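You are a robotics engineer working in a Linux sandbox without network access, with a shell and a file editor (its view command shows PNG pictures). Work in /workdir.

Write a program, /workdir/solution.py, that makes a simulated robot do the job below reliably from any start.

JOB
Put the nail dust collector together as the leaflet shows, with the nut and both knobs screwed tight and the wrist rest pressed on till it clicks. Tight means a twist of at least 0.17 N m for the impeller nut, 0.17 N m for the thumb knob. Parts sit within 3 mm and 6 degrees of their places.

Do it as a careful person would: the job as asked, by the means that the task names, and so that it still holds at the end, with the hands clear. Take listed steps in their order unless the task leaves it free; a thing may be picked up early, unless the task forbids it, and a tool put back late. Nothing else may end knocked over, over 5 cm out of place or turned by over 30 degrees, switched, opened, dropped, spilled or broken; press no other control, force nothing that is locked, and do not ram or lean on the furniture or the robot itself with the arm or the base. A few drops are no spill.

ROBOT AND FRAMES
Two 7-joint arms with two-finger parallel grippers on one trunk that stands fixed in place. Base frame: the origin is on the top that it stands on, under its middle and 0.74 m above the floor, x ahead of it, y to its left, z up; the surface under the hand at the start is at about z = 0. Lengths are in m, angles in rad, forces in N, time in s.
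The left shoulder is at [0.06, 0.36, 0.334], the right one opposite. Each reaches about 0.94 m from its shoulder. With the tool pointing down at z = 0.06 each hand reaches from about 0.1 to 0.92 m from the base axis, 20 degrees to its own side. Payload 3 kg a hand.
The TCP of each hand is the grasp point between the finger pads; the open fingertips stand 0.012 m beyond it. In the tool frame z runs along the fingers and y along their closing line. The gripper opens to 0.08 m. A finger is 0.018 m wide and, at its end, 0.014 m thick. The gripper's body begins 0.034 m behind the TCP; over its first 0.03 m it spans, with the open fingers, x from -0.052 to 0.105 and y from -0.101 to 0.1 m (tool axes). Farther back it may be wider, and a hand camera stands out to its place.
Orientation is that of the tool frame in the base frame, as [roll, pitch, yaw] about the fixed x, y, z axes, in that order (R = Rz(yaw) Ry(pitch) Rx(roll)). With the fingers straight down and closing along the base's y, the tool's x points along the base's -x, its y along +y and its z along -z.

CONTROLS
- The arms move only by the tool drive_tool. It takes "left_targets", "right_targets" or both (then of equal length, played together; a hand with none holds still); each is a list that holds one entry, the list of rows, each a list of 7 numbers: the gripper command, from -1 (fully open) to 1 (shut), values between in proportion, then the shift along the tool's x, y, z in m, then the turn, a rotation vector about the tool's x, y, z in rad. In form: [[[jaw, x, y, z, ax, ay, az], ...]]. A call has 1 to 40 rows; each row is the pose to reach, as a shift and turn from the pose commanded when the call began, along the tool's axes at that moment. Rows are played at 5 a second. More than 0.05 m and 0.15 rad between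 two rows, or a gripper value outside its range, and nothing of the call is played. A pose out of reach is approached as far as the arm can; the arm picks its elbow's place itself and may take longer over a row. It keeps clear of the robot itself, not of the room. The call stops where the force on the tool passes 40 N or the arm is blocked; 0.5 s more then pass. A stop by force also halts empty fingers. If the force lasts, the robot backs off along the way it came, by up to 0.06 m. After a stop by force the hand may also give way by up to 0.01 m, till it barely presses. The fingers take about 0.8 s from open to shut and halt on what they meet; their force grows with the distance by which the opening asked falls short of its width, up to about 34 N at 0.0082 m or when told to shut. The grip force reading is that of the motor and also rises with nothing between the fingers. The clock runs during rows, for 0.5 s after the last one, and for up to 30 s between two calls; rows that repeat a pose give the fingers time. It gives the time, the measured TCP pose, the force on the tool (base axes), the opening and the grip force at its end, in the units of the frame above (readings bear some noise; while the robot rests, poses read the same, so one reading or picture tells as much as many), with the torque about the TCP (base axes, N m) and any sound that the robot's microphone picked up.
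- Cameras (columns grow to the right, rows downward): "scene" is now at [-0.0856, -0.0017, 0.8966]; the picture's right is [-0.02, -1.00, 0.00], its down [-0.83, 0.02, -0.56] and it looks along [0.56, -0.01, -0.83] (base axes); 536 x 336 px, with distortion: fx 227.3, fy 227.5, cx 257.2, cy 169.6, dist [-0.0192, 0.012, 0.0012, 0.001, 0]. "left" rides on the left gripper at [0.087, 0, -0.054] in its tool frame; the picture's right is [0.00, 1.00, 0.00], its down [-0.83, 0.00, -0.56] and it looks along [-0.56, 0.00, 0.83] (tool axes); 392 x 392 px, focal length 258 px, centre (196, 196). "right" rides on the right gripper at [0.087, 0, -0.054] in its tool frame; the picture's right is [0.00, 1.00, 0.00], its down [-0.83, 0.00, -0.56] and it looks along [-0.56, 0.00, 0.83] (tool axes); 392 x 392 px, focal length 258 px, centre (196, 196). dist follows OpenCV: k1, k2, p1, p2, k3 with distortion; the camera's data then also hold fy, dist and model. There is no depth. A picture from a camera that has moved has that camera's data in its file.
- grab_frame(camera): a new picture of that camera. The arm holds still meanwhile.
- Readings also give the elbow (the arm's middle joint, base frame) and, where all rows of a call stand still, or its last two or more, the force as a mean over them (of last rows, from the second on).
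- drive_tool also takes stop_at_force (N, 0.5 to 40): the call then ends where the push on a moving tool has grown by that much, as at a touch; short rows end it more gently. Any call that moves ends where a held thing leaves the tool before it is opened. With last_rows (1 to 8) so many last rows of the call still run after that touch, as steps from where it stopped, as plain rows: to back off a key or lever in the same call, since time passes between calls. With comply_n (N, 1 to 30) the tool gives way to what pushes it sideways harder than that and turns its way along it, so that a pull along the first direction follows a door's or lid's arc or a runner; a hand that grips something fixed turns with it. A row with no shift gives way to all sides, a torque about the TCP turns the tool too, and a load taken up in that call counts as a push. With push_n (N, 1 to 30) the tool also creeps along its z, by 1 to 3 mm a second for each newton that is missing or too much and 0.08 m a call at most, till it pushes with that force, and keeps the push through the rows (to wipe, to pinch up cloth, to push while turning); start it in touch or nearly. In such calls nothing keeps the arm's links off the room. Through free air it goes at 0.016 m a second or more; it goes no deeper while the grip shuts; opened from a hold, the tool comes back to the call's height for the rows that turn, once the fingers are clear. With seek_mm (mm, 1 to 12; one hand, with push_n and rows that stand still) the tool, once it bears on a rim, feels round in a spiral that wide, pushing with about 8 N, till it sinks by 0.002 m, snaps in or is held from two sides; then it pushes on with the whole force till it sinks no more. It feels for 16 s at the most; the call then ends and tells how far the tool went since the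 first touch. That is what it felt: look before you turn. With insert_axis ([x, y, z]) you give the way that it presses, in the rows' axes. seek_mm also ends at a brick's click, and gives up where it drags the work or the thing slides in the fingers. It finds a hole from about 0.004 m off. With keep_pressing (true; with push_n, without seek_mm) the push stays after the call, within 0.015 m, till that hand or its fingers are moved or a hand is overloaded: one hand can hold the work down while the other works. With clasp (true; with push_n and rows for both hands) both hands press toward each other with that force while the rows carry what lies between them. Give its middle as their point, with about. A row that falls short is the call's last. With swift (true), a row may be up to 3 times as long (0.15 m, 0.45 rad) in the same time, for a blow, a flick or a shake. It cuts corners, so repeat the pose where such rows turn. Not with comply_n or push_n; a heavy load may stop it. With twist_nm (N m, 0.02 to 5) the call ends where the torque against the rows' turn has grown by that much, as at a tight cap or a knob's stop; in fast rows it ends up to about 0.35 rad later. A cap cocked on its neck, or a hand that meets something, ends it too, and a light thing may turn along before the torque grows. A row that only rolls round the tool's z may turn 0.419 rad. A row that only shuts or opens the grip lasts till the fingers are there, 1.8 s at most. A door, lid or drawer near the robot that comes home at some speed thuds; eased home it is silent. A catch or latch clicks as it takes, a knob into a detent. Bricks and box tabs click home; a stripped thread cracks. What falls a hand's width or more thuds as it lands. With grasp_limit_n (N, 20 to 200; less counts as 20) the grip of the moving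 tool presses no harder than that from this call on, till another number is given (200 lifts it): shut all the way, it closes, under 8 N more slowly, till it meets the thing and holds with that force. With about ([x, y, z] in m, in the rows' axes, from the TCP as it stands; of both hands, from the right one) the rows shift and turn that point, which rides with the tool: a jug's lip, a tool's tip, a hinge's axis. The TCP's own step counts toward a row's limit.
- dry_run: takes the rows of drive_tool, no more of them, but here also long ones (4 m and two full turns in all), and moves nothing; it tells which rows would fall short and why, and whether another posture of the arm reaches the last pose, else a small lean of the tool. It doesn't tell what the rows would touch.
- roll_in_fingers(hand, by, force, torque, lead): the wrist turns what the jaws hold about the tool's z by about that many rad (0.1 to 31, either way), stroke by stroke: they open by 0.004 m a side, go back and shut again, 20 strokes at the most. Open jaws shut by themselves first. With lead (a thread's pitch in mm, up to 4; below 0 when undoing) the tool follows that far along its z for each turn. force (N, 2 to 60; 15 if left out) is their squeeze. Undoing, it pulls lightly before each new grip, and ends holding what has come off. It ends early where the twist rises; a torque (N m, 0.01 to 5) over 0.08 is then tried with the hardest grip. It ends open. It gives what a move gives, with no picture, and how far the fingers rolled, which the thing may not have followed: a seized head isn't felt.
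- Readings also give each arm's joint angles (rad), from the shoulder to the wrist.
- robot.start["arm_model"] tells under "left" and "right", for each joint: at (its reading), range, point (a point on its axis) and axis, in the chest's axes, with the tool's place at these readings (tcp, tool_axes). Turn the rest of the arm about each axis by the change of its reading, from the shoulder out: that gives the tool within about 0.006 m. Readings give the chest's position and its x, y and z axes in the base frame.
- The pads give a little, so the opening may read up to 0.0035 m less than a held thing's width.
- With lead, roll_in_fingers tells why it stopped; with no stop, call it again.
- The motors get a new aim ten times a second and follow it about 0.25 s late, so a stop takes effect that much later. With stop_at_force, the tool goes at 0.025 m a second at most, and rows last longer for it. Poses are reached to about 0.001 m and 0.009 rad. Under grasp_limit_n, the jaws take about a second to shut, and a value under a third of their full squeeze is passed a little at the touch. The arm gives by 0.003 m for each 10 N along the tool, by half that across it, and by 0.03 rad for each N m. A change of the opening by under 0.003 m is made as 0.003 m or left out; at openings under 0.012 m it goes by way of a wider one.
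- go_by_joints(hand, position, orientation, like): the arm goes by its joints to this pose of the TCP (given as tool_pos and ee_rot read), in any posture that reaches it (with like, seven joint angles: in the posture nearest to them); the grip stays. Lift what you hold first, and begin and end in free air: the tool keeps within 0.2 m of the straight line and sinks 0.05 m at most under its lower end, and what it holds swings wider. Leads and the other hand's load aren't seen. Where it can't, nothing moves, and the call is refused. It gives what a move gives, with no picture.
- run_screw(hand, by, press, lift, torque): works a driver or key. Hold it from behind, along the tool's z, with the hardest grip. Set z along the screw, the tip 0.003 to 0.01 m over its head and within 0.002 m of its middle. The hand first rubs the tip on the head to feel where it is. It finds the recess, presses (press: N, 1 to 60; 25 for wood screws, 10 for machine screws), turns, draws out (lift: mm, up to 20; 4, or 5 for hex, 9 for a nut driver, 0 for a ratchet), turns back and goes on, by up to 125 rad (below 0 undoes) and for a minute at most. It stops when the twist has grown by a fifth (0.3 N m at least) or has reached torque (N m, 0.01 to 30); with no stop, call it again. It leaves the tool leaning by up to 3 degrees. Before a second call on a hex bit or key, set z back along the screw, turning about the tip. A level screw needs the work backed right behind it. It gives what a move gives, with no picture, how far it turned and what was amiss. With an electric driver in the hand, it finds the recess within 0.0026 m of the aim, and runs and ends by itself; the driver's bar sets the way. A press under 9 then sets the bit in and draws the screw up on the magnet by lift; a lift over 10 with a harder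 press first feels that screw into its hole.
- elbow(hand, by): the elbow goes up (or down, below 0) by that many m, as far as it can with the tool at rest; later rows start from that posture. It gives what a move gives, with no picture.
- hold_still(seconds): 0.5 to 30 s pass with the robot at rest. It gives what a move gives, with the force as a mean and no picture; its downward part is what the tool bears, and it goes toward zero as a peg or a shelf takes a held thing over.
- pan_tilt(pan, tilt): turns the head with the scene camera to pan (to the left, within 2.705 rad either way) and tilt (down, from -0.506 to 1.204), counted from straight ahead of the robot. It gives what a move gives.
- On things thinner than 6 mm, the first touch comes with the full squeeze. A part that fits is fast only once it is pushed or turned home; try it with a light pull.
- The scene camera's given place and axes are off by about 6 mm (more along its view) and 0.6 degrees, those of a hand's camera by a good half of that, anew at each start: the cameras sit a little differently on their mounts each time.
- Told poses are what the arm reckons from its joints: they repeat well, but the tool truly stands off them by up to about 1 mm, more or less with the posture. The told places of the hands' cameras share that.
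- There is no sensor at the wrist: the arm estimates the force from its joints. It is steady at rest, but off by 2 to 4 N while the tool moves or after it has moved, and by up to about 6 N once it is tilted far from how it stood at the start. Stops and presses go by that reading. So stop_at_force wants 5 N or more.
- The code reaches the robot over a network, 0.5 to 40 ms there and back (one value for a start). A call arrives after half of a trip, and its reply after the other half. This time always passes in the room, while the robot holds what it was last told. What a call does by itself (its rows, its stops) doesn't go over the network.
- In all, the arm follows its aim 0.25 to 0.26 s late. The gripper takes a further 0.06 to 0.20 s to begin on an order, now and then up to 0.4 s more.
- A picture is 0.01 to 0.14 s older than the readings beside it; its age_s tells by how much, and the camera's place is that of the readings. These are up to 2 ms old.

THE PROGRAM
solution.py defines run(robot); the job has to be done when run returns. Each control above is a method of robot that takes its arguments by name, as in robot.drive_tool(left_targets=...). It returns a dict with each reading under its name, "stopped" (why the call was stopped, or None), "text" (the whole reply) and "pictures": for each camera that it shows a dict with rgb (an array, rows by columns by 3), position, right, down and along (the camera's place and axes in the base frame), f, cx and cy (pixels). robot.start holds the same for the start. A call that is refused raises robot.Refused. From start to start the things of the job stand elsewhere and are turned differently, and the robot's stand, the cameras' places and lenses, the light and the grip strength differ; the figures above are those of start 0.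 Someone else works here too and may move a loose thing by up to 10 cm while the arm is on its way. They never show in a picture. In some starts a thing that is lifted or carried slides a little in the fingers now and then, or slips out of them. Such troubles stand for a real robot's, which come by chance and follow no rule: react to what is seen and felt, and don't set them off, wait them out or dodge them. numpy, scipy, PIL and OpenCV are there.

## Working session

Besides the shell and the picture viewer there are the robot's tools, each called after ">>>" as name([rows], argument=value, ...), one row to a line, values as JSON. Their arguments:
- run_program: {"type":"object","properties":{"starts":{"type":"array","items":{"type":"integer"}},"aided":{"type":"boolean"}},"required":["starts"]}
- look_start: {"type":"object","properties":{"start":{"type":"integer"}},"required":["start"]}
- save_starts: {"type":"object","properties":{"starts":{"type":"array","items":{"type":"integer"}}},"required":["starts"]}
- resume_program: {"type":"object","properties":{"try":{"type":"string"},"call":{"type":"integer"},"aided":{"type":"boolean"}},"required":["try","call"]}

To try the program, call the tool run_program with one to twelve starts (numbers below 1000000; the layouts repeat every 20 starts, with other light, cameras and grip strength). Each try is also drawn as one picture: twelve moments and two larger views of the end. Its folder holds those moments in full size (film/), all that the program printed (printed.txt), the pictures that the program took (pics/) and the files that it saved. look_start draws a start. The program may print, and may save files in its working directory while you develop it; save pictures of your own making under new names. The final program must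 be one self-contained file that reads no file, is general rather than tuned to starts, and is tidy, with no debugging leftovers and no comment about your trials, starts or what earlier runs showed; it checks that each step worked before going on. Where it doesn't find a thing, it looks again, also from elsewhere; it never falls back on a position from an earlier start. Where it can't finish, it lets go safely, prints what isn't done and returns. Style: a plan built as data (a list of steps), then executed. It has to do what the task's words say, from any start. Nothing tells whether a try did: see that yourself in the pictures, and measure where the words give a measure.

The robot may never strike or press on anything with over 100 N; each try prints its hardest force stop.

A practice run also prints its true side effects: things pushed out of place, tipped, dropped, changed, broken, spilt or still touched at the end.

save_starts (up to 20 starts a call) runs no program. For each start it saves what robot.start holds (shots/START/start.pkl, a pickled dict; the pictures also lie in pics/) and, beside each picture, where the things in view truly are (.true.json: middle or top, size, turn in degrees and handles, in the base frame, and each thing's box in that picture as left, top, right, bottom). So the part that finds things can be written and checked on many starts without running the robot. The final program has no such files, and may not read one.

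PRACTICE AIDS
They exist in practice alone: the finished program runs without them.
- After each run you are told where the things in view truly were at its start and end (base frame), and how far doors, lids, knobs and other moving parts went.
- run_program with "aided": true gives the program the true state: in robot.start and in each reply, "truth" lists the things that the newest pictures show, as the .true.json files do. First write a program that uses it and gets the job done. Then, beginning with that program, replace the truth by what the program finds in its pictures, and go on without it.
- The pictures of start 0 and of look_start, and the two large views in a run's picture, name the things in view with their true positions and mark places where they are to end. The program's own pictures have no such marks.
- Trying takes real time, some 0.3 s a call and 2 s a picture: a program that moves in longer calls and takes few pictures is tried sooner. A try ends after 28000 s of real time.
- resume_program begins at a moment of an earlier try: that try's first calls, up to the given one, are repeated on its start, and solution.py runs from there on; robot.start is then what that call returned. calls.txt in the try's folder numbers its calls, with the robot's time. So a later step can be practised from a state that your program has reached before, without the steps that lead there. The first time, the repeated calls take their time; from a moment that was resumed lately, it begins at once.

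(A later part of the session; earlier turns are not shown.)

```bash
cd /workdir; cat src/1_geometry* src/2_things*
```

```text
"""Put the nail dust collector together with two arms and their hand cameras.

Things are found in pictures from above and measured by fitting their edges in closer
ones. Each step of PLAN fetches a part, sets it on its seat, makes it fast and checks it;
a step that meets a setback begins again from what the cameras then show.

Lengths are in mm, angles in rad, and poses are 4 x 4 matrices.
"""
import copy
import itertools
from dataclasses import dataclass
from functools import lru_cache
from typing import Callable, Optional

import cv2
import numpy as np
from numpy.linalg import inv, norm
from scipy.spatial.transform import Rotation


class Setback(Exception):
    """Something did not go as it should; the step can be tried again."""


# ---------------------------------------------------------------- poses and shapes

def shift(x=0.0, y=0.0, z=0.0):
    pose = np.eye(4)
    pose[:3, 3] = x, y, z
    return pose


def turn(x=0.0, y=0.0, z=0.0):
    """The pose that turns by this rotation vector."""
    pose = np.eye(4)
    pose[:3, :3] = Rotation.from_rotvec([x, y, z]).as_matrix()
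    return pose


def frame(position, axes):
    pose = shift(*position)
    pose[:3, :3] = Rotation.from_matrix(axes).as_matrix()
    return pose


def apply(pose, points):
    return np.asarray(points, float) @ pose[:3, :3].T + pose[:3, 3]


def rotvec(pose):
    return Rotation.from_matrix(pose[:3, :3]).as_rotvec()


def tilt(pose):
    """The angle between the pose's z axis and that of its frame."""
    return np.arccos(np.clip(pose[2, 2], -1, 1))


def swing(pose):
    """The shortest turn that takes the frame's z axis to the pose's."""
    axis = np.array([-pose[1, 2], pose[0, 2], 0.0])
    return turn(*axis / norm(axis) * tilt(pose)) if norm(axis) > 1e-9 else turn(y=tilt(pose))


def heading(pose):
    """The turn about its own z axis that the pose has beside its swing."""
    return rotvec(inv(swing(pose)) @ pose)[2]


def level(pose):
    return shift(*pose[:3, 3]) @ turn(z=heading(pose))


def unit(vector):
    return vector / norm(vector)


def around(count):
    return np.arange(count) * 2 * np.pi / count


def circle(z, diameter, x=0.0, y=0.0, corners=24):
    radius = diameter / 2 * (1 + (np.pi / corners) ** 2 / 3)
    angles = around(corners)
    return np.column_stack([x + radius * np.cos(angles), y + radius * np.sin(angles),
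                            np.full(corners, z)])


def oblong(z, length, width, radius=0.0, x=0.0, y=0.0):
    """A level rectangle with rounded corners, anticlockwise."""
    points = []
    for quarter, (sx, sy) in enumerate(((1, 1), (-1, 1), (-1, -1), (1, -1))):
        for angle in (quarter + np.linspace(0, 1, 5 if radius else 1)) * np.pi / 2:
            points.append([x + sx * (length / 2 - radius) + radius * np.cos(angle),
                           y + sy * (width / 2 - radius) + radius * np.sin(angle), z])
    return np.array(points)


def rod(bottom, top, *args, **kwargs):
    return [circle(z, *args, **kwargs) for z in (bottom, top)]


def block(bottom, top, *args, **kwargs):
    return [oblong(z, *args, **kwargs) for z in (bottom, top)]


class Shape:
    """Convex solids less convex hollows, each a stack of rings, and lines on their faces."""

    def __init__(self, solids, hollows=(), lines=()):
        up = np.array([0.0, 0.0, 1.0])
        self.solids, self.hollows, edges = [], [], []
        for number, rings in enumerate([*solids, *hollows]):
            rings = np.array(rings)
            ahead = np.roll(rings, -1, axis=1)
            sides = np.cross(ahead[:-1] - rings[:-1], rings[1:] - rings[:-1])
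            sides /= norm(sides, axis=2, keepdims=True)
            normals = np.vstack([*sides, -up, up])
            offsets = (normals * np.vstack([*rings[:-1], rings[0, 0], rings[-1, 0]])).sum(1)
            if number >= len(solids):
                self.hollows.append((normals, offsets))
                continue
            self.solids.append((normals, offsets))
            cap = np.broadcast_to(up, rings[:1].shape)
            faces = np.concatenate([-cap, sides, cap])
            edges += [np.stack([rings, ahead, faces[:-1], faces[1:]], 2).reshape(-1, 4, 3),
                      np.stack([rings[:-1], rings[1:], np.roll(sides, 1, axis=1), sides],
                               2).reshape(-1, 4, 3)]
        for line in lines:
            cap = np.broadcast_to(up, line.shape)
            edges.append(np.stack([line, np.roll(line, -1, axis=0), cap, -cap], 1))
        self.start, end, self.face, self.next_face = np.vstack(edges).transpose(1, 0, 2)
        self.length = norm(end - self.start, axis=1)
        self.direction = (end - self.start) / self.length[:, None]
        self.middle = (self.start.min(0) + self.start.max(0)) / 2
        self.radius = norm(self.start - self.middle, axis=1).max()
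        self.points = np.vstack([self.along(7)[0], np.unique(self.start, axis=0)])

    def along(self, spacing, chosen=slice(None)):
        """Points at this spacing along the chosen edges, with the numbers of their edges."""
        edges = np.arange(len(self.start))[chosen]
        reached = np.concatenate([[0], np.cumsum(self.length[edges])])
        way = np.arange(spacing / 2, reached[-1], spacing)
        count = np.searchsorted(reached, way) - 1
        edges = edges[count]
        return self.start[edges] + self.direction[edges] * (way - reached[count])[:, None], edges

    def showing(self, eye, edges=slice(None)):
        """Which edges are silhouettes, sharp edges or lines as seen from an eye, or from many."""
        start, face, next_face = self.start[edges], self.face[edges], self.next_face[edges]
        facing = eye @ face.T > (start * face).sum(1)
        next_facing = eye @ next_face.T > (start * next_face).sum(1)
        return (facing != next_facing) | (facing & ((face * next_face).sum(1) < 0.5))

    def distance(self, points):
        """About how far the points are outside the shape."""
        result = np.min([(points @ n.T - d).max(-1) for n, d in self.solids], axis=0)
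        for normals, offsets in self.hollows:
            result = np.maximum(result, -(points @ normals[:-1].T - offsets[:-1]).max(-1))
        return result

    def hides(self, points, eye):
        """Whether the shape stands between each point and the eye."""
        thickness = np.zeros(len(points))
        for sign, bodies in ((1, self.solids), (-1, self.hollows)):
            for normals, offsets in bodies:
                rate = (eye - points) @ normals.T + 1e-9
                crossing = (offsets - 0.3 * sign - points @ normals.T) / rate
                enters = np.where(rate < 0, crossing, 0).max(1)
                leaves = np.where(rate > 0, crossing, 1).min(1)
                thickness += sign * np.maximum(leaves - enters, 0)
        return thickness * norm(eye - points, axis=1) > 0.2


# ---------------------------------------------------------------- the things of the job

DOWN = turn(y=np.pi)            # the tool points down, its camera on the side of the frame's -x
ALL_ROUND = [turn(z=angle) for angle in around(24)]
PLAY = 12                       # how much wider than a part the fingers open to go round it


@dataclass(eq=False)
class Pinch:
    """Two opposite faces by which a thing can be taken."""
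    tips: np.ndarray            # the deepest place of the fingertips, with the tool's axes
    width: float
    slack: float = 0.0          # how far along the tool's x the fingers may lie from there


def from_above(z, *sizes):
    return [Pinch(shift(z=z) @ DOWN, *sizes)]


def from_below(z, *sizes):
    return [Pinch(shift(z=z), *sizes)]


def from_side(yaw, reach, z, *sizes):
    return [Pinch(turn(z=yaw) @ shift(0, reach, z) @ turn(x=np.pi / 2) @ turn(z=roll), *sizes)
            for roll in around(2)]


@dataclass(frozen=True)
class Grip:
    """A way to use a pinch: leaning about the closing line, banking across it, or off centre."""
    pinch: Pinch
    lean: float = 0.0
    bank: float = 0.0
    along: float = 0.0

    @property
    def opening(self):
        return self.pinch.width + PLAY

    @property
    def pads(self):
        """The place between the pads in the part's frame, with the axes of the pinch."""
        depth = (8 * abs(np.cos(self.lean)) + 9 * abs(np.sin(self.lean))
                 + self.opening / 2 * abs(self.bank))
        return self.pinch.tips @ shift(self.along, 0, -depth)

    @property
    def pose(self):
        """The tool's pose in the part's frame."""
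        return self.pads @ turn(y=self.lean) @ turn(x=self.bank) @ shift(z=-4)


@dataclass(eq=False)
class Kind:
    """A sort of thing. Its frame has the origin under its middle and z up, as assembled."""
    name: str
    shape: Shape
    pattern: list = ()          # rings that mark it out from above; the first has its colour
    tint: Callable = None       # from brightness, redness and blueness to 'may be its colour'
    turns: int = 0              # how often it looks the same in a full turn; 0 if it is round
    waist: float = 0.0          # the height of the middle of its widest part
    faces: int = 2              # on how many faces round its x axis it can lie
    square: bool = False        # whether it looks much the same after a quarter turn
    pinches: list = ()          # it is fitted with the first of these

    @property
    def small(self):
        return self.shape.radius < 25

    @property
    def grip(self):
        return Grip(self.pinches[0])

    @property
    def spins(self):
        """The turns about its z axis that leave it the same."""
        return ALL_ROUND[::24 // self.turns] if self.turns else ALL_ROUND


@dataclass(eq=False)
class Thing:
    kind: Kind
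    pose: np.ndarray
    support: float = 0.0        # the share of its edges that the pictures bear out
    score: float = 0.0          # the edges borne out, less a price for each one looked for
    seen_from: np.ndarray = None

    @property
    def middle(self):
        return apply(self.pose, self.kind.shape.middle)

    @property
    def sight(self):
        """The direction from which it was spotted."""
        return np.array([0, 0, 1]) if self.seen_from is None else unit(self.seen_from - self.middle)

    def distance(self, points):
        return self.kind.shape.distance(apply(inv(self.pose), points))

    def hides(self, points, eye):
        return self.kind.shape.hides(apply(inv(self.pose), points), apply(inv(self.pose), eye))

    def covers(self, other):
        """Whether the other thing's middle lies within this one's outline, seen from above."""
        return bool(self.distance([*other.middle[:2], self.pose[2, 3] + 2]) < 6)

    def gap(self, other, limit=25):
        """About how far apart the two things are, up to the limit."""
        for one, two in ((self, other), (other, self)):
            points = apply(one.pose, one.kind.shape.points)
            points = points[norm(points - two.middle, axis=1) < two.kind.shape.radius + limit]
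            if len(points):
                limit = min(limit, two.distance(points).min())
        return limit


def grey(bright, red, blue):
    return (abs(blue) < 0.2) & (abs(red) < 0.16)


STUD, PEG_X, PEG_Y, DECK = 77.5, 50.0, -94.0, 60.0

HOUSING = Kind(
    'housing',
    Shape([block(5, 58, 184, 190, 14.7, y=-22) + [oblong(DECK, 180, 186, 12.7, y=-22)],
           rod(16, 47, 5, corners=8),
           *[rod(DECK, 75, 5, x=side * STUD, corners=8) for side in (1, -1)],
           *[block(DECK, 68, 8, 8, x=side * PEG_X, y=PEG_Y) for side in (1, -1)]],
          hollows=[block(54, DECK, 116, 116), rod(12, 54, 103.6)],
          lines=[oblong(58.5, 116, 116, 3), circle(54, 103.6, corners=48), circle(16, 40)]),
    [oblong(58, 184, 190, 14.7, y=-22), circle(58, 103.6, corners=48)], grey, turns=1)

LEAFLET = Kind(
    'leaflet', Shape([[oblong(0, 420, 193, y=96.5), oblong(265, 420, 10, y=128)]]),
    [oblong(0, 420, 60, y=30), oblong(0, 420, 1)], grey, turns=1)

IMPELLER = Kind(
    'impeller',
    Shape([rod(0, 2, 92, corners=48), rod(2, 20, 28)], lines=[circle(0, 6.8), circle(20, 6.8)]),
    [circle(2, 92, corners=48)], lambda bright, red, blue: red + 0.6 * blue > 0.07,
    waist=1, pinches=from_above(10.5, 28) + from_side(0, 28, 5, 10))

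NUT = Kind('nut', Shape([rod(2.5, 14.4, 24.5), rod(0, 2.5, 13)], lines=[circle(0, 6)]),
           waist=8.4, pinches=from_above(3.5, 24.4) + from_below(11, 24.4))

KNOB = Kind('knob', Shape([rod(14.2, 26.2, 24.5), rod(0, 14.2, 13.5)], lines=[circle(0, 6)]),
            waist=20.2, pinches=from_above(14.5, 24.4) + from_below(12.7, 13.3))

SMALL = Kind('nut or knob', Shape([rod(0, 30, 32, corners=12)]), [circle(17, 24.4)],
             lambda bright, red, blue: bright > 0)

FILTER = Kind(
    'filter',
    Shape([block(0, 15.5, 114, 114, 3), block(15.5, 29, 35.6, 5.8)],
          lines=[oblong(15.5, 106.6, 50.4, y=side * 28.1) for side in (1, -1)]),
    [oblong(15.5, 114, 114), oblong(15.5, 106, 106)],
    lambda bright, red, blue: cv2.dilate(np.uint8(blue - red > 0.3), np.ones((21, 21))),
    turns=2, waist=7.7, square=True,
    pinches=from_above(17.5, 5.8, 8) + from_side(0, 40, 7.7, 15.5, 30)
    + from_side(np.pi / 2, 40, 7.7, 15.5, 30))

GRILLE = Kind(
    'grille',
    Shape([block(0, 14, 127.5, 127.5, 5), block(14, 30, 55, 19, 3),
           *[block(0, 4, 30, 21, 4, x=side * 74) for side in (1, -1)]],
          lines=[circle(4, 7, x=side * STUD) for side in (1, -1)]),
    [oblong(14, 127.5, 127.5, 5), *[oblong(14, 25, 21, x=side * 76.5) for side in (1, -1)]],
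    lambda bright, red, blue: (bright < 130) & (abs(blue) < 0.2),
    turns=2, waist=7, square=True,
    pinches=from_above(17, 19.5, 15) + from_side(0, 46, 7, 14, 30) + from_side(np.pi / 2, 70, 2, 4))

REST = Kind(
    'wrist rest',
    Shape([[oblong(0, 141.5, 24.5, 9), *block(4.5, 18.5, 150.3, 34, 13),
            oblong(23, 141.5, 24.5, 9)]],
          lines=[oblong(0, 9, 9, x=side * PEG_X) for side in (1, -1)]),
    [oblong(18, 150, 34, 13.5)], lambda bright, red, blue: (red < -0.08) & (red + blue < -0.13),
    turns=2, waist=11.5, faces=4,
    pinches=from_above(12.3, 34, 40) + from_below(10.7, 34, 40) + from_side(0, 2, 11.5, 23, 44))


@lru_cache(maxsize=None)
def finger(opening, side):
    inside = side * opening / 2
    return [block(-7, 12, 18, 14, y=inside + side * 7),
            [*block(-34, -22, 21, 17, y=inside + side * 18.5),
             oblong(-7, 18, 15, y=inside + side * 7.5)]]


@lru_cache(maxsize=None)
def hand(opening):
    """The fingers, the gripper's body, its camera and the wrist, in the tool frame."""
    return Kind('hand', Shape([*finger(opening, 1), *finger(opening, -1),
                               block(-110, -34, 60, 204), block(-80, -38, 26, 28, x=-41),
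                               block(-85, -34, 78, 52, x=68), rod(-270, -110, 110, corners=8)]))


def resting_poses(guess, kind):
    """A part standing at any height where something was spotted, or a small one lying there."""
    climb, middle = guess.sight / guess.sight[2], kind.shape.middle
    poses = [shift(*(height - guess.pose[2, 3]) * climb) @ guess.pose for height in range(2, 75, 8)]
    if kind.small:
        leans = [(np.pi, 0), *itertools.product([np.pi / 2], around(8)),
                 *itertools.product([0.55, np.pi - 0.45], around(4))]
        poses += [guess.pose @ shift(z=12 if lean == np.pi / 2 else middle[2]) @ turn(z=way)
                  @ turn(y=lean) @ shift(*-middle) for lean, way in leans]
    return [Thing(kind, pose) for pose in poses]


def look_alikes(thing, kind):
    """A part of this kind, lying any way that has its widest part where the thing has it."""
    waist = thing.pose @ shift(z=thing.kind.waist)
    return [Thing(kind, waist @ turn(z=quarter) @ turn(x=angle) @ shift(z=-kind.waist))
            for quarter in around(4)[:1 + kind.square] for angle in around(kind.faces)]
```

```bash
cd /workdir; cat src/3_vision*
```

```text
# ---------------------------------------------------------------- pictures

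def camera_pose(picture):
    return frame(1000 * np.array(picture['position']),
                 np.column_stack([picture[axis] for axis in ('right', 'down', 'along')]))


class View:
    """A picture from a hand's camera."""

    def __init__(self, picture, arm):
        self.arm, self.told = arm, camera_pose(picture)
        self.held = [Thing(arm.load.kind, arm.pose @ arm.load.pose)] if arm.load else []
        self.rgb = blurred(np.float32(picture['rgb']), 0.6)
        self.focal = picture['f']
        self.centre = np.array([picture['cx'], picture['cy']]) - 0.5
        self.free = np.zeros(self.rgb.shape[:2], np.float32)
        self.free[1:-8, 1:-1] = 1
        for solid in finger(round(arm.opening), 1) + finger(round(arm.opening), -1):
            corners = self.project(apply(arm.pose, np.vstack(solid)))
            cv2.fillConvexPoly(self.free, cv2.convexHull(np.int32(corners)), 0)
        self.free = cv2.erode(self.free, np.ones((7, 7)))

    def in_tool_frame(self):
        view = copy.copy(self)
        view.told, view.held = self.arm.eye, []
        return view

    @property
    def camera(self):
        return self.told @ self.arm.mount

    def project(self, points):
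        local = apply(inv(self.camera), points)
        return local[..., :2] / np.maximum(local[..., 2:], 1) * self.focal + self.centre

    def read(self, pixels, image=None):
        """The picture (or an image that goes with it) at a 2-D array of pixel positions."""
        return cv2.remap(self.rgb if image is None else image, np.float32(pixels), None,
                         cv2.INTER_CUBIC)

    def nearest_edges(self, pixels, normals, reach):
        """How far along each normal the nearest clear edge lies, and how clear it is (0 to 1)."""
        steps = np.arange(-reach - 1, reach + 1.01, 0.5)
        line = pixels[:, None] + steps[:, None] * normals[:, None]
        aside = normals[:, None, ::-1] * [-1, 1]
        before, on, after = (np.log(self.read(line + k * aside).clip(0) + 30) for k in (-1, 0, 1))
        profile = (before + on + after) / 3
        across = norm(profile[:, 2:] - profile[:, :-2], axis=2)
        lengthwise = norm(after - before, axis=2)[:, 1:-1] / 2
        low, middle, high = across[:, :-2], across[:, 1:-1], across[:, 2:]
        peak = (middle > low) & (middle >= high) & (middle > 1.2 * lengthwise[:, 1:-1])
        merit = peak * np.sqrt(middle) * np.exp(-1.4 * (steps[2:-2] / reach) ** 2)
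        best = np.arange(len(pixels)), merit.argmax(1)
        bend = np.minimum(low[best] - 2 * middle[best] + high[best], -1e-6)
        offset = steps[2:-2][best[1]] + (0.25 * (low[best] - high[best]) / bend).clip(-0.5, 0.5)
        return offset, peak[best] * np.clip((middle[best] - 0.02) / 0.05, 0, 1)


def blurred(image, pixels):
    return cv2.GaussianBlur(image, (0, 0), pixels)


def peaks(image, window, least):
    """The rows and columns of the local maxima that exceed a value."""
    return zip(*np.nonzero((image == cv2.dilate(image, np.ones((window, window)))) & (image > least)))


def edge_field(light, faint):
    """The edges of an image as complex numbers: twice the angle of their normal, and up to 1."""
    slope = cv2.Sobel(light, -1, 1, 0) / 8 + 1j * cv2.Sobel(light, -1, 0, 1) / 8
    return (slope ** 2).sum(2) / ((abs(slope) ** 2).sum(2) + faint ** 2)


def spot(kind, view, height, yaws):
    """The likeliest places, with one of these yaws, of a thing that stands at this height.

    The picture is turned into a map of the plane of the kind's pattern, and the pattern is laid
    on the map's edges and colours everywhere.
    """
    cell, size = (2.4, 300) if kind.turns else (1.5, 480)
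    corner = view.camera[:2, 3] - cell * size / 2
    grid = corner + cell * np.dstack(np.meshgrid(np.arange(size), np.arange(size)))
    plane = height + kind.pattern[0][0, 2]
    pixels = view.project(np.dstack([grid, np.full((size, size), plane)]))
    rgb, free = view.read(pixels).clip(0), view.read(pixels, view.free) > 0.9
    edges = free * edge_field(np.log(rgb + 30), 0.03)
    colour = np.log(blurred(rgb, 0.7) + 8)
    tinted = free * np.float32(kind.tint(rgb[..., 1], colour[..., 0] - colour[..., 1],
                                         colour[..., 2] - colour[..., 1]))
    pattern = Shape([], lines=kind.pattern)
    points, numbers = pattern.along(cell / 2)
    directions = pattern.direction[numbers]
    half = int(norm(points[:, :2], axis=1).max() / cell) + 2
    merits = []
    for yaw in yaws:
        stencil, area = np.zeros((2 * half + 1,) * 2, complex), np.zeros((2 * half + 1,) * 2)
        column, row = np.int32(apply(turn(z=yaw), points)[:, :2] / cell + half + 0.5).T
        across = np.exp(1j * yaw) * (directions[:, 1] - 1j * directions[:, 0])
        np.add.at(stencil, (row, column), across ** 2 / len(points))
        ring = apply(turn(z=yaw), kind.pattern[0])[:, :2] / cell + half + 0.5
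        cv2.fillConvexPoly(area, np.int32(ring), 1)
        real, imag, fill = (
            cv2.filter2D(np.float32(image), -1, np.float32(kernel), borderType=cv2.BORDER_CONSTANT)
            for image, kernel in ((edges.real, stencil.real), (edges.imag, stencil.imag),
                                  (tinted, area / area.sum())))
        merits.append((real + imag) * (0.2 + 0.8 * fill))
    merit, best = np.max(merits, 0), np.argmax(merits, 0)
    return [Thing(kind, shift(*grid[at], height) @ turn(z=yaws[best[at]]), score=merit[at],
                  seen_from=view.camera[:3, 3]) for at in peaks(merit, 9, 0.25)]


def spot_all(kind, views, height, yaws):
    """What is spotted in any of the pictures, the likeliest first."""
    return sorted((thing for view in views for thing in spot(kind, view, height, yaws)),
                  key=lambda thing: -thing.score)


def spot_changes(kind, view, earlier):
    """Where a patch of a part's size looks different from an earlier picture of the same view."""
    def traits(rgb):
        light = np.log(rgb + 30)
        grain = abs(light - blurred(light, 1.5)).mean(2)
        return blurred(np.dstack([light - np.median(light, (0, 1)), 3 * grain]), 2)

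    now, was = traits(view.rgb), traits(earlier.rgb)
    change = np.maximum(now - cv2.dilate(was, None), cv2.erode(was, None) - now).clip(0)
    share = blurred(view.free * np.tanh(norm(change, axis=2) / 0.18) ** 2, 0.3 * kind.shape.radius)
    eye, things = view.camera[:3, 3], []
    for row, column in peaks(share, 15, 0.05):
        ray = view.camera[:3, :3] @ [*([column, row] - view.centre), view.focal]
        middle = eye + ray * (45 - eye[2]) / ray[2]
        things.append(Thing(kind, shift(*middle - kind.shape.middle), score=share[row, column],
                            seen_from=eye))
    return things


def search(guess, kind, views, dice):
    """Likely poses of a part near where something was spotted, whichever way it lies.

    Random poses climb toward agreement with the pictures' edges, which are blurred at first;
    as the pictures get sharper, only the better poses go on.
    """
    shape, count = kind.shape, 6000
    points, edges = shape.along(shape.length.sum() / 160)
    strokes = np.float32(np.vstack([points, points + shape.direction[edges]]) - shape.middle)

    def merit(axes, middles):
        total = 0
        for view, field in zip(views, fields):
            camera, away = view.camera[:3, :3], middles - view.camera[:3, 3]
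            local = np.float32(camera.T @ axes) @ strokes.T + np.float32(away @ camera)[..., None]
            pixels = (local[:, 0] + 1j * local[:, 1]) * view.focal / np.maximum(local[:, 2], 1)
            at, ahead = np.split(pixels, 2, axis=1)
            found = view.read(np.dstack([at.real, at.imag]) + view.centre, field)
            normals = -(ahead - at) ** 2 / (abs(ahead - at) ** 2 + 1e-6)
            agreement = (found * np.dstack([normals.real, normals.imag, -0.15 + 0 * at.real])).sum(2)
            eyes = shape.middle - (away[:, None] @ axes)[:, 0]
            total = total + (agreement * shape.showing(eyes, edges)).sum(1)
        return total

    axes = Rotation.random(count, dice).as_matrix()
    middles = (guess.middle + dice.normal(0, 2 + 0.15 * shape.radius, (count, 3))
               + dice.normal(0, 20, (count, 1)) * guess.sight)
    for blur, count in ((10, 1000), (6, 400), (3.5, 100), (2, 30)):
        blur *= 0.4 if kind.small else 1
        fields = [edge_field(blurred(np.log(view.rgb + 30), blur), 0.07 / blur) for view in views]
        fields = [np.float32(np.dstack([field.real, field.imag, view.free]) * view.free[..., None])
                  for field, view in zip(fields, views)]
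        best = np.argsort(-merit(axes, middles))[:count]
        axes, middles = axes[best], middles[best]
        merits = merit(axes, middles)
        for _ in range(36):
            slide, sweep = dice.normal(0, blur / 2, (2, count, 3)) * (dice.random((2, count, 3)) < 0.6)
            tried = Rotation.from_rotvec(1.4 * sweep / shape.radius).as_matrix() @ axes
            tried_merits = merit(tried, middles + slide)
            better = tried_merits > merits
            axes[better], merits[better] = tried[better], tried_merits[better]
            middles[better] += slide[better]
    return [Thing(kind, frame(middles[index], axes[index]) @ shift(*-shape.middle))
            for index in np.argsort(-merits)[:10]]


def match(thing, view, others, reach):
    """Pair the thing's visible edge points with edges in the picture.

    Gives the points, how far each lies from its edge in pixels, how that changes as the point
    moves, and how clear the edge is.
    """
    camera, shape = view.camera, thing.kind.shape
    eye = camera[:3, 3]
    showing = shape.showing(apply(inv(thing.pose), eye))
    points, edges = shape.along(max(1.2, shape.radius / 40), showing)
    points, directions = apply(thing.pose, points), shape.direction[edges] @ thing.pose[:3, :3].T
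    pixels = view.project(points)
    seen = view.read(pixels[None].clip(-9, 999), view.free)[0] > 0.9
    for other in [thing, *others, *view.held]:
        seen[seen] = ~other.hides(points[seen], eye)
    points, pixels = points[seen], pixels[seen]
    if not seen.any():
        return points, np.zeros(0), points, np.zeros(0)
    normals = (view.project(points + directions[seen]) - pixels)[:, ::-1] * [1, -1]
    normals /= norm(normals, axis=1, keepdims=True) + 1e-9
    offset, clearness = view.nearest_edges(pixels, normals, reach)
    depth = (points - eye) @ camera[:3, 2]
    slope = np.column_stack([view.focal * normals, -((pixels - view.centre) * normals).sum(1)])
    return points, offset, slope @ camera[:3, :3].T / depth[:, None], clearness


SEEN = 0.5                              # the support from which a fit is trusted
FREE = (50, 50, 50, 1, 1, 1)            # how far a fit may go along and about a thing's axes
UPRIGHT = (50, 50, 50, 0, 0, 1)
STANDING = (50, 50, 0, 0, 0, 1)
COARSE, FINE = (12, 8, 6, 4, 3, 2, 2), (4, 3, 2, 2)     # how far edges are sought, in pixels


def fit(guess, views, others=(), freedom=FREE, reaches=COARSE, calibrate=False):
    """Move a thing till its edges lie on those in the pictures; no reaches only rates it.

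    With calibrate, the mount of the camera that took the pictures is corrected too.
    """
    thing = Thing(guess.kind, guess.pose)
    shape = thing.kind.shape
    others = [other for other in others if norm(other.middle - thing.middle)
              < other.kind.shape.radius + shape.radius + 40]
    scale = np.array([*freedom, *np.repeat([6, 0.012], 3) * calibrate], float)
    scale[5] *= thing.kind.turns > 0
    moved = np.zeros(12)
    for reach in reaches:
        rows, offsets, clear = [], [], []
        for view in views:
            points, offset, slope, clearness = match(thing, view, others, reach)
            axes, camera = thing.pose[:3, :3], view.camera
            rows.append(scale * np.hstack([
                slope @ axes, np.cross(points - thing.middle, slope) @ axes,
                -slope @ camera[:3, :3], -np.cross(points - camera[:3, 3], slope) @ camera[:3, :3]]))
            offsets.append(offset)
            clear.append(clearness)
        rows, offsets, clear = np.vstack(rows), np.concatenate(offsets), np.concatenate(clear)
        step = np.zeros(12)
        for spread in reach * np.array([1, 0.5, 0.3, 0.25, 0.25]):
            weighted = rows.T * clear / (1 + ((offsets - rows @ step) / spread) ** 2) / spread ** 2
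            step = np.linalg.solve(weighted @ rows + 8 * np.eye(12), weighted @ offsets - 8 * moved)
        moved += step
        step *= scale
        thing.pose = (thing.pose @ shift(*shape.middle + step[:3]) @ turn(*step[3:6])
                      @ shift(*-shape.middle))
        if calibrate:
            views[0].arm.mount = views[0].arm.mount @ shift(*step[6:9]) @ turn(*step[9:])
    borne_out = []
    for view in views:
        _, offset, slope, clearness = match(thing, view, others, 2)
        borne_out.append(clearness * np.exp(-offset ** 2 / (1 + (0.5 * norm(slope, axis=1)) ** 2)))
    borne_out = np.concatenate(borne_out)
    thing.support = borne_out.sum() / (len(borne_out) + 10)
    thing.score = (borne_out - 0.35).sum()
    return thing


def best_fit(guesses, *args, **kwargs):
    return max((fit(guess, *args, **kwargs) for guess in guesses), key=lambda thing: thing.score)


def polished(thing, views, others):
    """Fit again from a little off, for as long as that finds something better."""
    nudges = [shift(z=rise) @ turn(0.07 * np.cos(way), 0.07 * np.sin(way))
              for way, rise in zip(around(12), itertools.cycle((0, 3, -3)))]
    while True:
        guesses = [Thing(thing.kind, thing.pose @ nudge) for nudge in nudges]
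        better = best_fit(guesses, views, others, reaches=COARSE[2:])
        if better.score < thing.score + 10:
            return thing
        thing = better


def levelled(thing, views, others):
    """The thing as standing level, unless the pictures speak against that."""
    middle = thing.kind.shape.middle
    guess = Thing(thing.kind, level(thing.pose @ shift(*middle)) @ shift(*-middle))
    upright = fit(guess, views, others, UPRIGHT, FINE)
    return upright if tilt(thing.pose) < 0.2 and upright.support > thing.support - 0.07 else thing


def shade(thing, views, others):
    """How bright the darker parts of a thing are beside the pictures as a whole."""
    shades = []
    for view in views:
        points = match(thing, view, others, 2)[0]
        if len(points) > 20:
            inside = view.project(thing.middle + 0.7 * (points - thing.middle))
            shades.append(np.percentile(view.read(inside[None])[..., 1], 30)
                          / np.median(view.rgb[..., 1]))
    return min(shades, default=1.0)
```

```bash
cd /workdir; cat src/4_arm*; sed -n 1,300p src/5_job.py
```

```text
# ---------------------------------------------------------------- the arms

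TOUCH = 7                       # N; a push that has grown by this much is a touch
NEAREST, FARTHEST = 230, 705    # how far from the shoulder the wrist works


class Arm:
    """One arm: where it is, what it holds, and how it moves."""

    def __init__(self, robot, side):
        self.robot, self.side, self.sign = robot, side, 1 if side == 'left' else -1
        model = robot.start['arm_model'][side]
        self.shoulder = 1000 * (np.array(model['point'][0]) + robot.start['chest position'])
        self.roll_range, self.easy_joints = model['range'][6], model['at']
        self.parking = shift(470, self.sign * 470, 330) @ DOWN
        self.jaw = -1.0
        self.load = None            # the Thing in the fingers, in the tool frame
        self.width = 0.0            # the opening at which it was gripped
        self.home = None            # the pose of the tool at which it can be put back
        self.lost_at = None         # where a load last slipped out
        self.sounds = []            # what was heard while it moved
        self.mount = np.eye(4)      # from the camera's told pose to its true one
        self.note(robot.start)
        self.aim = self.pose        # the pose last commanded
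        self.eyes = [inv(self.pose) @ camera_pose(robot.start['pictures'][side])]

    @property
    def eye(self):
        """The camera's told pose in the tool frame."""
        mean = np.mean(self.eyes, axis=0)
        return frame(mean[:3, 3], mean[:3, :3])

    def note(self, reply):
        """Take in the readings of a reply."""
        position, angles, opening, elbow, self.force, self.moment = (
            np.array(reply[f'{self.side}_{name}'])
            for name in ('tool_pos', 'ee_rot', 'gripper_width', 'elbow', 'ft_force', 'moment'))
        self.pose = frame(1000 * position, Rotation.from_euler('xyz', angles).as_matrix())
        self.opening, self.elbow = 1000 * float(opening), 1000 * elbow
        self.last_joint = reply[f'{self.side}_joint angles'][6]
        self.sounds += [line for line in reply['text'].splitlines() if line.startswith('heard')]
        if reply['stopped']:
            self.aim = self.pose
        if self.load and self.opening < 0.4 * self.width:
            name, self.load, self.lost_at = self.load.kind.name, None, self.pose[:3, 3]
            raise Setback(f'the {name} slipped out of the fingers')
        return reply

    def order(self, control, **arguments):
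        """Call a control that moves this arm; gives its reply."""
        try:
            return getattr(self.robot, control)(**arguments)
        except self.robot.Refused as refusal:
            raise Setback(f'the {self.side} arm refused: {refusal}') from refusal

    def look(self):
        picture = self.robot.grab_frame(camera=self.side)['pictures'][self.side]
        self.eyes.append(inv(self.pose) @ camera_pose(picture))
        return View(picture, self)

    def check_load(self):
        """See how far the load has slid out of the fingers; gives the picture."""
        view, load = self.look(), self.load
        views = [view.in_tool_frame()]
        guesses = [Thing(load.kind, shift(z=slide) @ load.pose) for slide in np.arange(-3, 10, 0.5)]
        slid = best_fit(guesses, views, reaches=())
        if not load.kind.small:
            sagged = best_fit(guesses[::4], views, freedom=(2, 0, 5, 0, 0.2, 0))
            slid = sagged if sagged.support > slid.support + 0.2 else slid
        if slid.support > SEEN:
            self.load = slid
        return view

    def posture(self, pose):
        """About where wrist and elbow lie for a pose of the tool, and the last joint's angle."""
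        wrist = hub = apply(pose, [0, 0, -207])
        for _ in range(2):
            reach = wrist - self.shoulder
            ahead, length = unit(reach), norm(reach)
            along = min((327 ** 2 - 393 ** 2 + length ** 2) / (2 * length), 327)
            elbow = (self.shoulder + along * ahead
                     + np.sqrt(max(327 ** 2 - along ** 2, 0)) * unit([0, 0, 1] - ahead[2] * ahead))
            back = unit((elbow - hub) @ pose[:3, :2])
            wrist = hub + 88 * pose[:3, :2] @ back
        lowest = np.mean(self.roll_range) - np.pi
        return wrist, elbow, (self.sign * np.arctan2(back[1], back[0]) - lowest) % (2 * np.pi) + lowest

    def roll(self, pose):
        return self.posture(pose)[2]

    def reaches(self, pose):
        """Whether the arm takes a pose with its elbow up and its joints short of their ends."""
        wrist, elbow, roll = self.posture(pose)
        elbow, shoulder = apply(inv(pose), [elbow, self.shoulder])[:, :2]
        return (self.roll_range[0] + 0.45 < roll < self.roll_range[1] - 0.45
                and NEAREST < norm(wrist - self.shoulder) < FARTHEST
                and elbow @ unit(shoulder) > 90)

    def uncramped(self, pose):
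        """The pose, moved outward if it lies too near the shoulder."""
        outward = shift(*10 * unit((pose[:3, 3] - self.shoulder) * [1, 1, 0]))
        while norm(self.posture(pose)[0] - self.shoulder) < NEAREST + 5:
            pose = outward @ pose
        return pose

    def path(self, start, goal, step, unwind=False):
        """Poses on a line from start to goal; unwinding, it rolls as the last joint allows."""
        change = inv(start) @ goal
        lean, roll = rotvec(swing(change)), heading(change)
        if unwind:
            allowed = self.sign * (self.last_joint - self.roll(goal))
            roll += 2 * np.pi * round((allowed - roll) / (2 * np.pi))
        count = 1 + int(max(norm(change[:3, 3]) / step, (norm(lean) + abs(roll)) / 0.14))
        return [start @ shift(*part * change[:3, 3]) @ turn(*part * lean) @ turn(z=part * roll)
                for part in np.arange(1, count + 1) / count]

    def targets(self, poses):
        """The rows for these poses, with turns that run on smoothly past a half turn."""
        rows, last = [], np.zeros(3)
        for change in inv(self.aim) @ np.array(poses):
            vector = rotvec(change)
            last = vector - 2 * np.pi * unit(vector) if norm(vector - last) > np.pi else vector
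            rows.append([self.jaw, *(change[:3, 3] / 1000).tolist(), *last.tolist()])
        return {self.side + '_targets': [rows]}

    def can_follow(self, poses):
        sparse = poses[::-1 - len(poses) // 40][::-1]
        return 'every row is in reach' in self.order('dry_run', **self.targets(sparse))['text']

    def drive(self, poses, **options):
        """One call that plays these poses; gives its reply."""
        reply = self.order('drive_tool', **self.targets(poses), **options)
        self.aim = poses[-1]
        return self.note(reply)

    def follow(self, poses):
        """Go through free air and come to rest."""
        poses = poses + poses[-1:]
        for first in range(0, len(poses), 20):
            reply = self.drive(poses[first:first + 20])
            if reply['stopped']:
                raise Setback(f"the {self.side} arm was stopped: {reply['stopped']}")
        miss = inv(poses[-1]) @ self.pose
        if norm(miss[:3, 3]) > 2 or norm(rotvec(miss)) > 0.02:
            self.aim = self.pose
        if norm(miss[:3, 3]) > 12 or norm(rotvec(miss)) > 0.12:
            raise Setback(f'the {self.side} arm fell short of its goal')

    def move(self, goal):
        self.follow(self.path(self.aim, goal, 40))

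    def untangle(self):
        """Rise as far as may be, and go by the joints to park in an easy posture."""
        self.drive([shift(z=rise) @ self.aim for rise in (30, 60, 90, 120)])
        self.aim, position = self.pose, self.parking[:3, 3] / 1000
        angles = Rotation.from_matrix(self.parking[:3, :3]).as_euler('xyz')
        self.note(self.order('go_by_joints', hand=self.side, position=position.tolist(),
                             orientation=angles.tolist(), like=self.easy_joints))
        self.aim = self.pose

    def back_off(self):
        """Lift the tool off whatever it may be touching."""
        if self.pose[2, 3] < 130:
            self.drive([shift(z=rise) @ self.aim for rise in (20, 40, 40)])
            self.aim = self.pose

    def raise_elbow(self):
        """Bring the elbow back to the top of its circle if it has wandered off."""
        highest = self.posture(self.pose)[1]
        if norm(highest - self.elbow) > 90:
            rise = float(highest[2] - self.elbow[2]) / 1000
            self.note(self.order('elbow', hand=self.side, by=max(rise, 0.01)))

    def feel(self, goal, step=2.0):
        """Go slowly toward a pose; gives whether the tool touched something."""
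        poses = self.path(self.aim, goal, step)
        return any(self.drive(poses[first:first + 40], stop_at_force=TOUCH)['stopped']
                   for first in range(0, len(poses), 40))

    def creep(self, goal, way, gaps=(9, 5, 2, 0)):
        """Come to a pose along a direction, closing in on that line; gives whether it touched."""
        trim = np.eye(4)
        for gap in gaps:
            target = shift(*-gap * np.array(way)) @ goal
            if self.feel(target @ trim, step=4):
                return True
            miss = inv(self.pose) @ target
            trim = trim @ shift(*0.7 * miss[:2, 3]) @ turn(*0.5 * rotvec(miss))
        return False

    def open_to(self, opening):
        self.load, self.jaw = None, float(np.clip(1 - opening / 40, -1, 1))
        self.drive([self.aim] * 2)

    def shut(self):
        self.jaw = 1.0
        self.drive([self.aim] * 2)

    def roll_in_fingers(self, width, **arguments):
        """Turn a thing of this width stroke by stroke; gives whether its twist ended that."""
        reply = self.note(self.order('roll_in_fingers', hand=self.side, **arguments))
        self.aim, self.jaw = self.pose, float(np.clip(1 - self.opening / 40, -1, 1))
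        if self.opening < width - 3:
            self.open_to(width + 12)
            raise Setback('the fingers found nothing to turn')
        return 'rose to the torque' in reply['text']


# ---------------------------------------------------------------- the bench

STATIONS = [                    # where the cameras look down from: first, and when looking again
    [('left', 550, 290), ('right', 520, -60), ('right', 550, -350)],
    [('left', 440, 420), ('left', 620, 140), ('right', 620, -180), ('right', 440, -480)],
    [('left', 620, 430), ('left', 450, 130), ('right', 450, -170), ('right', 620, -500)]]


class Bench:
    """What stands where, and how the arms look at it and move about in it."""

    def __init__(self, robot):
        self.arms = {side: Arm(robot, side) for side in ('left', 'right')}
        self.housing = self.leaflet = None
        self.loose = []             # Things that were spotted on the table in the last survey
        self.doubtful = []          # and what else might be a part, there or on the housing
        self.fitted = []            # Things that are assembled, in the housing's frame
        self.setbacks = 0           # how many the step in hand has met
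        self.dice = np.random.default_rng(0)

    def things(self, but=None):
        """Everything that is known, less what lies at the place of the given thing."""
        fixed = [thing for thing in (self.housing, self.leaflet) if thing]
        loose = [thing for thing in self.loose if but is None or but.distance(thing.middle) > 8]
        return fixed + loose + self.assembled()

    def assembled(self):
        return [Thing(part.kind, self.housing.pose @ part.pose) for part in self.fitted]

    def over_housing(self, thing):
        return bool(self.housing.distance([*thing.middle[:2], 8]) < 0)

    def other(self, arm):
        return self.arms['left' if arm.side == 'right' else 'right']

    def arm_for(self, point):
        """Gives the arm nearest to a point, with the other one out of its way."""
        arm = min(self.arms.values(), key=lambda arm: norm(arm.shoulder - point))
        self.park(self.other(arm))
        return arm

    # -- moving about

    def clearance(self, arm, pose, things, opening=None):
        """About how far the arm stays from table and things: as it is, or empty at this opening."""
        bodies = [Thing(hand(round(opening or arm.opening)), pose)]
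        if arm.load and not opening:
            bodies.append(Thing(arm.load.kind, pose @ arm.load.pose))
        forearm = np.linspace(*arm.posture(pose)[:2], 8)
        lowest = min(apply(body.pose, body.kind.shape.points)[:, 2].min() for body in bodies)
        return min(lowest + 1, *[thing.distance(forearm).min() - 70 for thing in things],
                   *[body.gap(thing) for body in bodies for thing in things], 25)

    def choose(self, arm, options, things, usable=lambda note: True):
        """Of (cost, tool pose, opening, note), the pose and note with the best room for its cost.

        After setbacks the costs are shaken, so that the same choice is not made over and over.
        """
        options = [(cost + self.dice.uniform(0, self.setbacks), *rest) for cost, *rest in options]
        best, best_worth = None, -np.inf
        for cost, pose, opening, note in sorted(options, key=lambda option: option[0]):
            if 8 - cost <= best_worth:
                break
            room = 8 if arm.reaches(pose) else 0
            for back in (0, 15, 40):
                if room > 1.5:
                    room = min(room, self.clearance(arm, pose @ shift(z=-back), things, opening))
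            if room > 1.5 and room - cost > best_worth and usable(note):
                best, best_worth = (pose, note), room - cost
        return best

    def travel(self, arm, goal, but=None):
        """Go to a pose in free air by the lowest way that is clear and that the arm can follow."""
        arm.raise_elbow()
        things, start = self.things(but), arm.aim
        needed = min(12, *[self.clearance(arm, pose, things) - 1 for pose in (start, goal)])
        ways = [(0, 0)] * int(norm(goal[:2, 3] - start[:2, 3]) < 30)
        ways += [(height, 0) for height in (80, 95, 110, 125, 145, 170, 230)]
        for height, out in ways + [(260, 80), (340, 80)]:
            up, over = (arm.uncramped(shift(out, 0, max(height - pose[2, 3], 0)) @ pose)
                        for pose in (start, goal))
            legs = [(one, two, unwind) for one, two, unwind in
                    ((start, up, False), (up, over, True), (over, goal, False))
                    if not np.allclose(one, two, atol=1e-3)]
            poses = [pose for *ends, unwind in legs for pose in arm.path(*ends, 20, unwind)]
            if (all(self.clearance(arm, pose, things) >= needed for pose in poses)
                    and arm.can_follow(poses + [goal])):
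                for _, stop, unwind in legs:
                    arm.follow(arm.path(arm.aim, stop, 40, unwind))
                    arm.raise_elbow()
                return
        raise Setback(f'there is no clear way for the {arm.side} arm')

    def park(self, arm):
        self.travel(arm, arm.parking)

    # -- looking

    def survey(self, stations, kinds):
        """Look at the whole table from above; find housing, leaflet and parts of these kinds."""
        views = []
        for side, group in itertools.groupby(stations, key=lambda station: station[0]):
            arm = self.arms[side]
            if self.housing:
                self.park(self.other(arm))
            arm.open_to(80)
            for _, x, y in group:
                camera = frame([x, y, 440], np.array([[0, 1, 0], [1, 0, 0], [0, 0, -1]]))
                self.travel(arm, camera @ inv(arm.eye))
                views.append(arm.look())
            self.park(arm)
        self.housing = self.standing(HOUSING, views, around(90), self.housing)
        self.leaflet = self.standing(LEAFLET, views, np.linspace(0.85, 2.3, 30), self.leaflet)
        self.spot_parts(views, kinds)
        return views

    def standing(self, kind, views, yaws, known):
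        """The housing or the leaflet as the pictures show it, or else as it was last seen."""
        guesses = spot_all(kind, views, 0, yaws)[:3] + [known] * bool(known)
        others = [thing for thing in self.things() if thing.kind is not kind]
        found = best_fit(guesses, views, others, STANDING, COARSE[2:]) if guesses else None
        if found and found.support > 0.8 * SEEN:
            return found
        if known is None:
            raise Setback(f'the {kind.name} is not to be seen')
        return known

    def spot_parts(self, views, kinds):
        """Note where parts of these kinds seem to lie, on the table or astray on the housing."""
        self.loose, self.doubtful = [], []
        for kind, stray in itertools.product(dict.fromkeys(kinds), (False, True)):
            found, count = [], kinds.count(kind)
            screens = [self.leaflet] if stray else [self.leaflet, self.housing]
            yaws = around(72)[:36] if kind.turns else [0.0]
            for thing in spot_all(kind, views, DECK - 10 if stray else 3, yaws):
                if (self.over_housing(thing) == stray and len(found) < 2 * count
                        and not any(other.covers(thing) for other in found + self.loose)
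                        and not any(screen.hides(thing.middle[None], thing.seen_from)[0]
                                    for screen in screens)):
                    found.append(thing)
            sure = 0 if stray else count
            self.loose += found[:sure]
            self.doubtful += found[sure:]

    def look_round(self, arm, point, height, but=None):
        """Three pictures of a point from as many sides, with the tool upright over it."""
        things, phase = self.things(but), self.dice.uniform(0, 0.26)
        for rise in (0, 25, 50, 100):
            over = arm.uncramped(shift(*point) @ shift(z=height + rise) @ DOWN)
            ring = [over @ turn(z=phase) @ spin for spin in ALL_ROUND]
            ring = [pose for pose in ring if arm.reaches(pose)
                    and self.clearance(arm, pose, things) > 10
                    and not any(thing.hides([point + [0, 0, 6]], (pose @ arm.eye)[:3, 3])[0]
                                for thing in (self.housing, self.leaflet))]
            if len(ring) >= 7:
                break
        else:
            return []
        ring.sort(key=arm.roll, reverse=bool(arm.last_joint > np.mean(arm.roll_range)))
        views = []
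        for sixth in (1, 3, 5):
            self.travel(arm, ring[len(ring) * sixth // 6], but)
            views.append(arm.look())
        return views

    def measure_housing(self, views, extra=(), calibrate=False):
        if not views:
            raise Setback('there is no room for a close look at the housing')
        others = [thing for thing in self.things() if thing is not self.housing] + list(extra)
        on_table = Thing(HOUSING, shift(z=-self.housing.pose[2, 3]) @ self.housing.pose)
        housing = fit(on_table, views, others, STANDING, calibrate=calibrate)
        if min(housing.support, 1.3 * fit(housing, views[-1:], others, reaches=()).support) < SEEN:
            raise Setback('the housing is not where it was')
        self.housing = housing

    def calibrate(self, arm):
        """Find how the camera sits on the hand, from pictures of the housing."""
        arm.mount = np.eye(4)
        over = apply(self.housing.pose, [0, -15, DECK])
        views = self.look_round(arm, over, 130) + self.look_round(arm, over, 60)
        for _ in range(2):
            self.measure_housing(views, calibrate=True)
        self.park(arm)

    def identify(self, guess, views):
        """Gives the loose part that close pictures show where something was spotted, or None."""
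        others, fitted = self.things(but=guess), self.assembled()

        def has_room(part):
            points = apply(part.pose, [*part.kind.shape.points, [0, 0, part.kind.waist]])
            return (points[:, 2].min() > -5
                    and all(other.kind is SMALL or other.distance(points).min() > -6
                            for other in others)
                    and all(other.kind is not part.kind or norm(other.middle - part.middle) > 10
                            for other in fitted))

        def best(guesses, reaches):
            fits = [fit(guess, views, others, reaches=reaches) for guess in guesses]
            return polished(max(fits, key=lambda thing: (has_room(thing), thing.score)), views, others)

        found = [best(guesses, COARSE)
                 for kind in ((NUT, KNOB) if guess.kind is SMALL else (guess.kind,))
                 for guesses in (resting_poses(guess, kind), search(guess, kind, views, self.dice))]
        part = max(found, key=lambda thing: (has_room(thing), thing.score))
        kind = part.kind
        if kind.small:
            kind = KNOB if shade(part, views, others) < 0.4 else NUT
        part = best([way for thing in found for way in look_alikes(thing, kind)], COARSE[2:])
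        part = levelled(part, views, others)
        needed = SEEN + (0.05 if tilt(part.pose) > 0.01 else -0.05)
        return part if part.support > needed and has_room(part) else None


# ---------------------------------------------------------------- handling the parts

LEANS = np.radians([0, 15, -15, 30, -30, 45, -45, 60, -60, 75, -75, 90])
SHELVES = [(0, PEG_Y, DECK), (75, -86, DECK), (-75, -86, DECK)]     # level places on the housing


class Handler(Bench):
    """Finding the parts and getting them into the fingers, upright and in line."""

    def __init__(self, robot):
        super().__init__(robot)
        self.steps = []             # the steps that remain, the one in hand first
        self.judged = []            # where close looks were taken, and the kind that each showed
        self.sighted_by = None      # the arm that measured the housing since the last survey

    def survey_for_parts(self, stations):
        """Survey the table for the parts that are still to be fitted, the large ones first."""
        kinds, self.sighted_by = [step.kind for step in self.steps], None
        return self.survey(stations, [kind for kind in kinds if not kind.small]
                           + [SMALL for kind in kinds if kind.small])

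    def sight(self, arm):
        """Measure the housing round the seat that is to be filled; gives the pictures."""
        step = self.steps[0]
        over = apply(self.housing.pose, [*step.seat[:2], step.entry + 20])
        views = self.look_round(arm, over, 45 + 0.3 * step.kind.shape.radius)
        self.measure_housing(views, [Thing(step.kind, self.housing.pose @ shift(*step.seat))])
        self.sighted_by = arm
        return views

    def promise(self, guess, kind, views):
        """How likely it is that something spotted is a part of this kind."""
        worth = min(guess.score, 0.65) - 0.35 * self.over_housing(guess)
        for arm in self.arms.values():
            if arm.lost_at is not None:
                worth += 0.6 * np.exp(-(norm(arm.lost_at[:2] - guess.middle[:2]) / 80) ** 2)
        verdicts = [seen for at, seen in self.judged if norm(at[:2] - guess.middle[:2]) < 12]
        if verdicts:
            return worth + (1 if verdicts[-1] is kind else -1)
        if kind.small:
            lightness = np.clip(shade(guess, views, []) - 0.52, -0.2, 0.2)
            worth += 0.6 * (lightness if kind is NUT else -lightness)
        return worth

    def find(self, kind, hint=None):
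        """Gives the arm to use, a part of this kind and close pictures of it."""
        for stations in [None] * bool(hint) + STATIONS:
            guesses = [hint]
            if stations:
                views = self.survey_for_parts(stations)
                guesses = [thing for thing in self.loose + self.doubtful
                           if thing.kind is (SMALL if kind.small else kind)]
                guesses.sort(key=lambda thing: -self.promise(thing, kind, views))
            for guess in guesses[:5]:
                arm = self.arm_for(guess.middle)
                if self.sighted_by is not arm:
                    self.sight(arm)
                height = 60 + 0.3 * guess.kind.shape.radius
                close = self.look_round(arm, guess.middle, height, but=guess)
                part = self.identify(guess, close) if close else None
                self.judged.append((guess.middle, part and part.kind))
                if part and part.kind is kind:
                    return arm, part, close
        raise Setback(f'the {kind.name} is not to be found')

    def open_places(self, kind, near):
        """Places on the table beside the housing with room for a part, the best first."""
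        grid = itertools.product((-80, -40, 0, 40), np.arange(-350, 351, 25), [0])
        places = self.housing.middle * [1, 1, 0] + list(grid)
        room = np.min([thing.distance(places + [0, 0, 12]) for thing in self.things()], axis=0)
        room -= kind.shape.radius
        order = np.argsort(norm(places - near, axis=1) / 8 - np.minimum(room, 70))
        return [shift(*places[index]) for index in order if room[index] > 8][:12:3]

    def placings(self, arm, load, place, opening, spins):
        """The ways to hold a load at a place, as options for choose."""
        for spin in spins:
            pose = place @ spin @ inv(load.pose)
            yield 0.5 * abs(arm.roll(pose) - np.mean(arm.roll_range)), pose, opening, place @ spin

    def shelving(self, arm, load):
        """The tool's pose and the place for standing a load upright, or None."""
        places = ([self.housing.pose @ shift(*shelf) for shelf in SHELVES] if load.kind.small
                  else self.open_places(load.kind, arm.pose[:3, 3]))
        for place in places:
```

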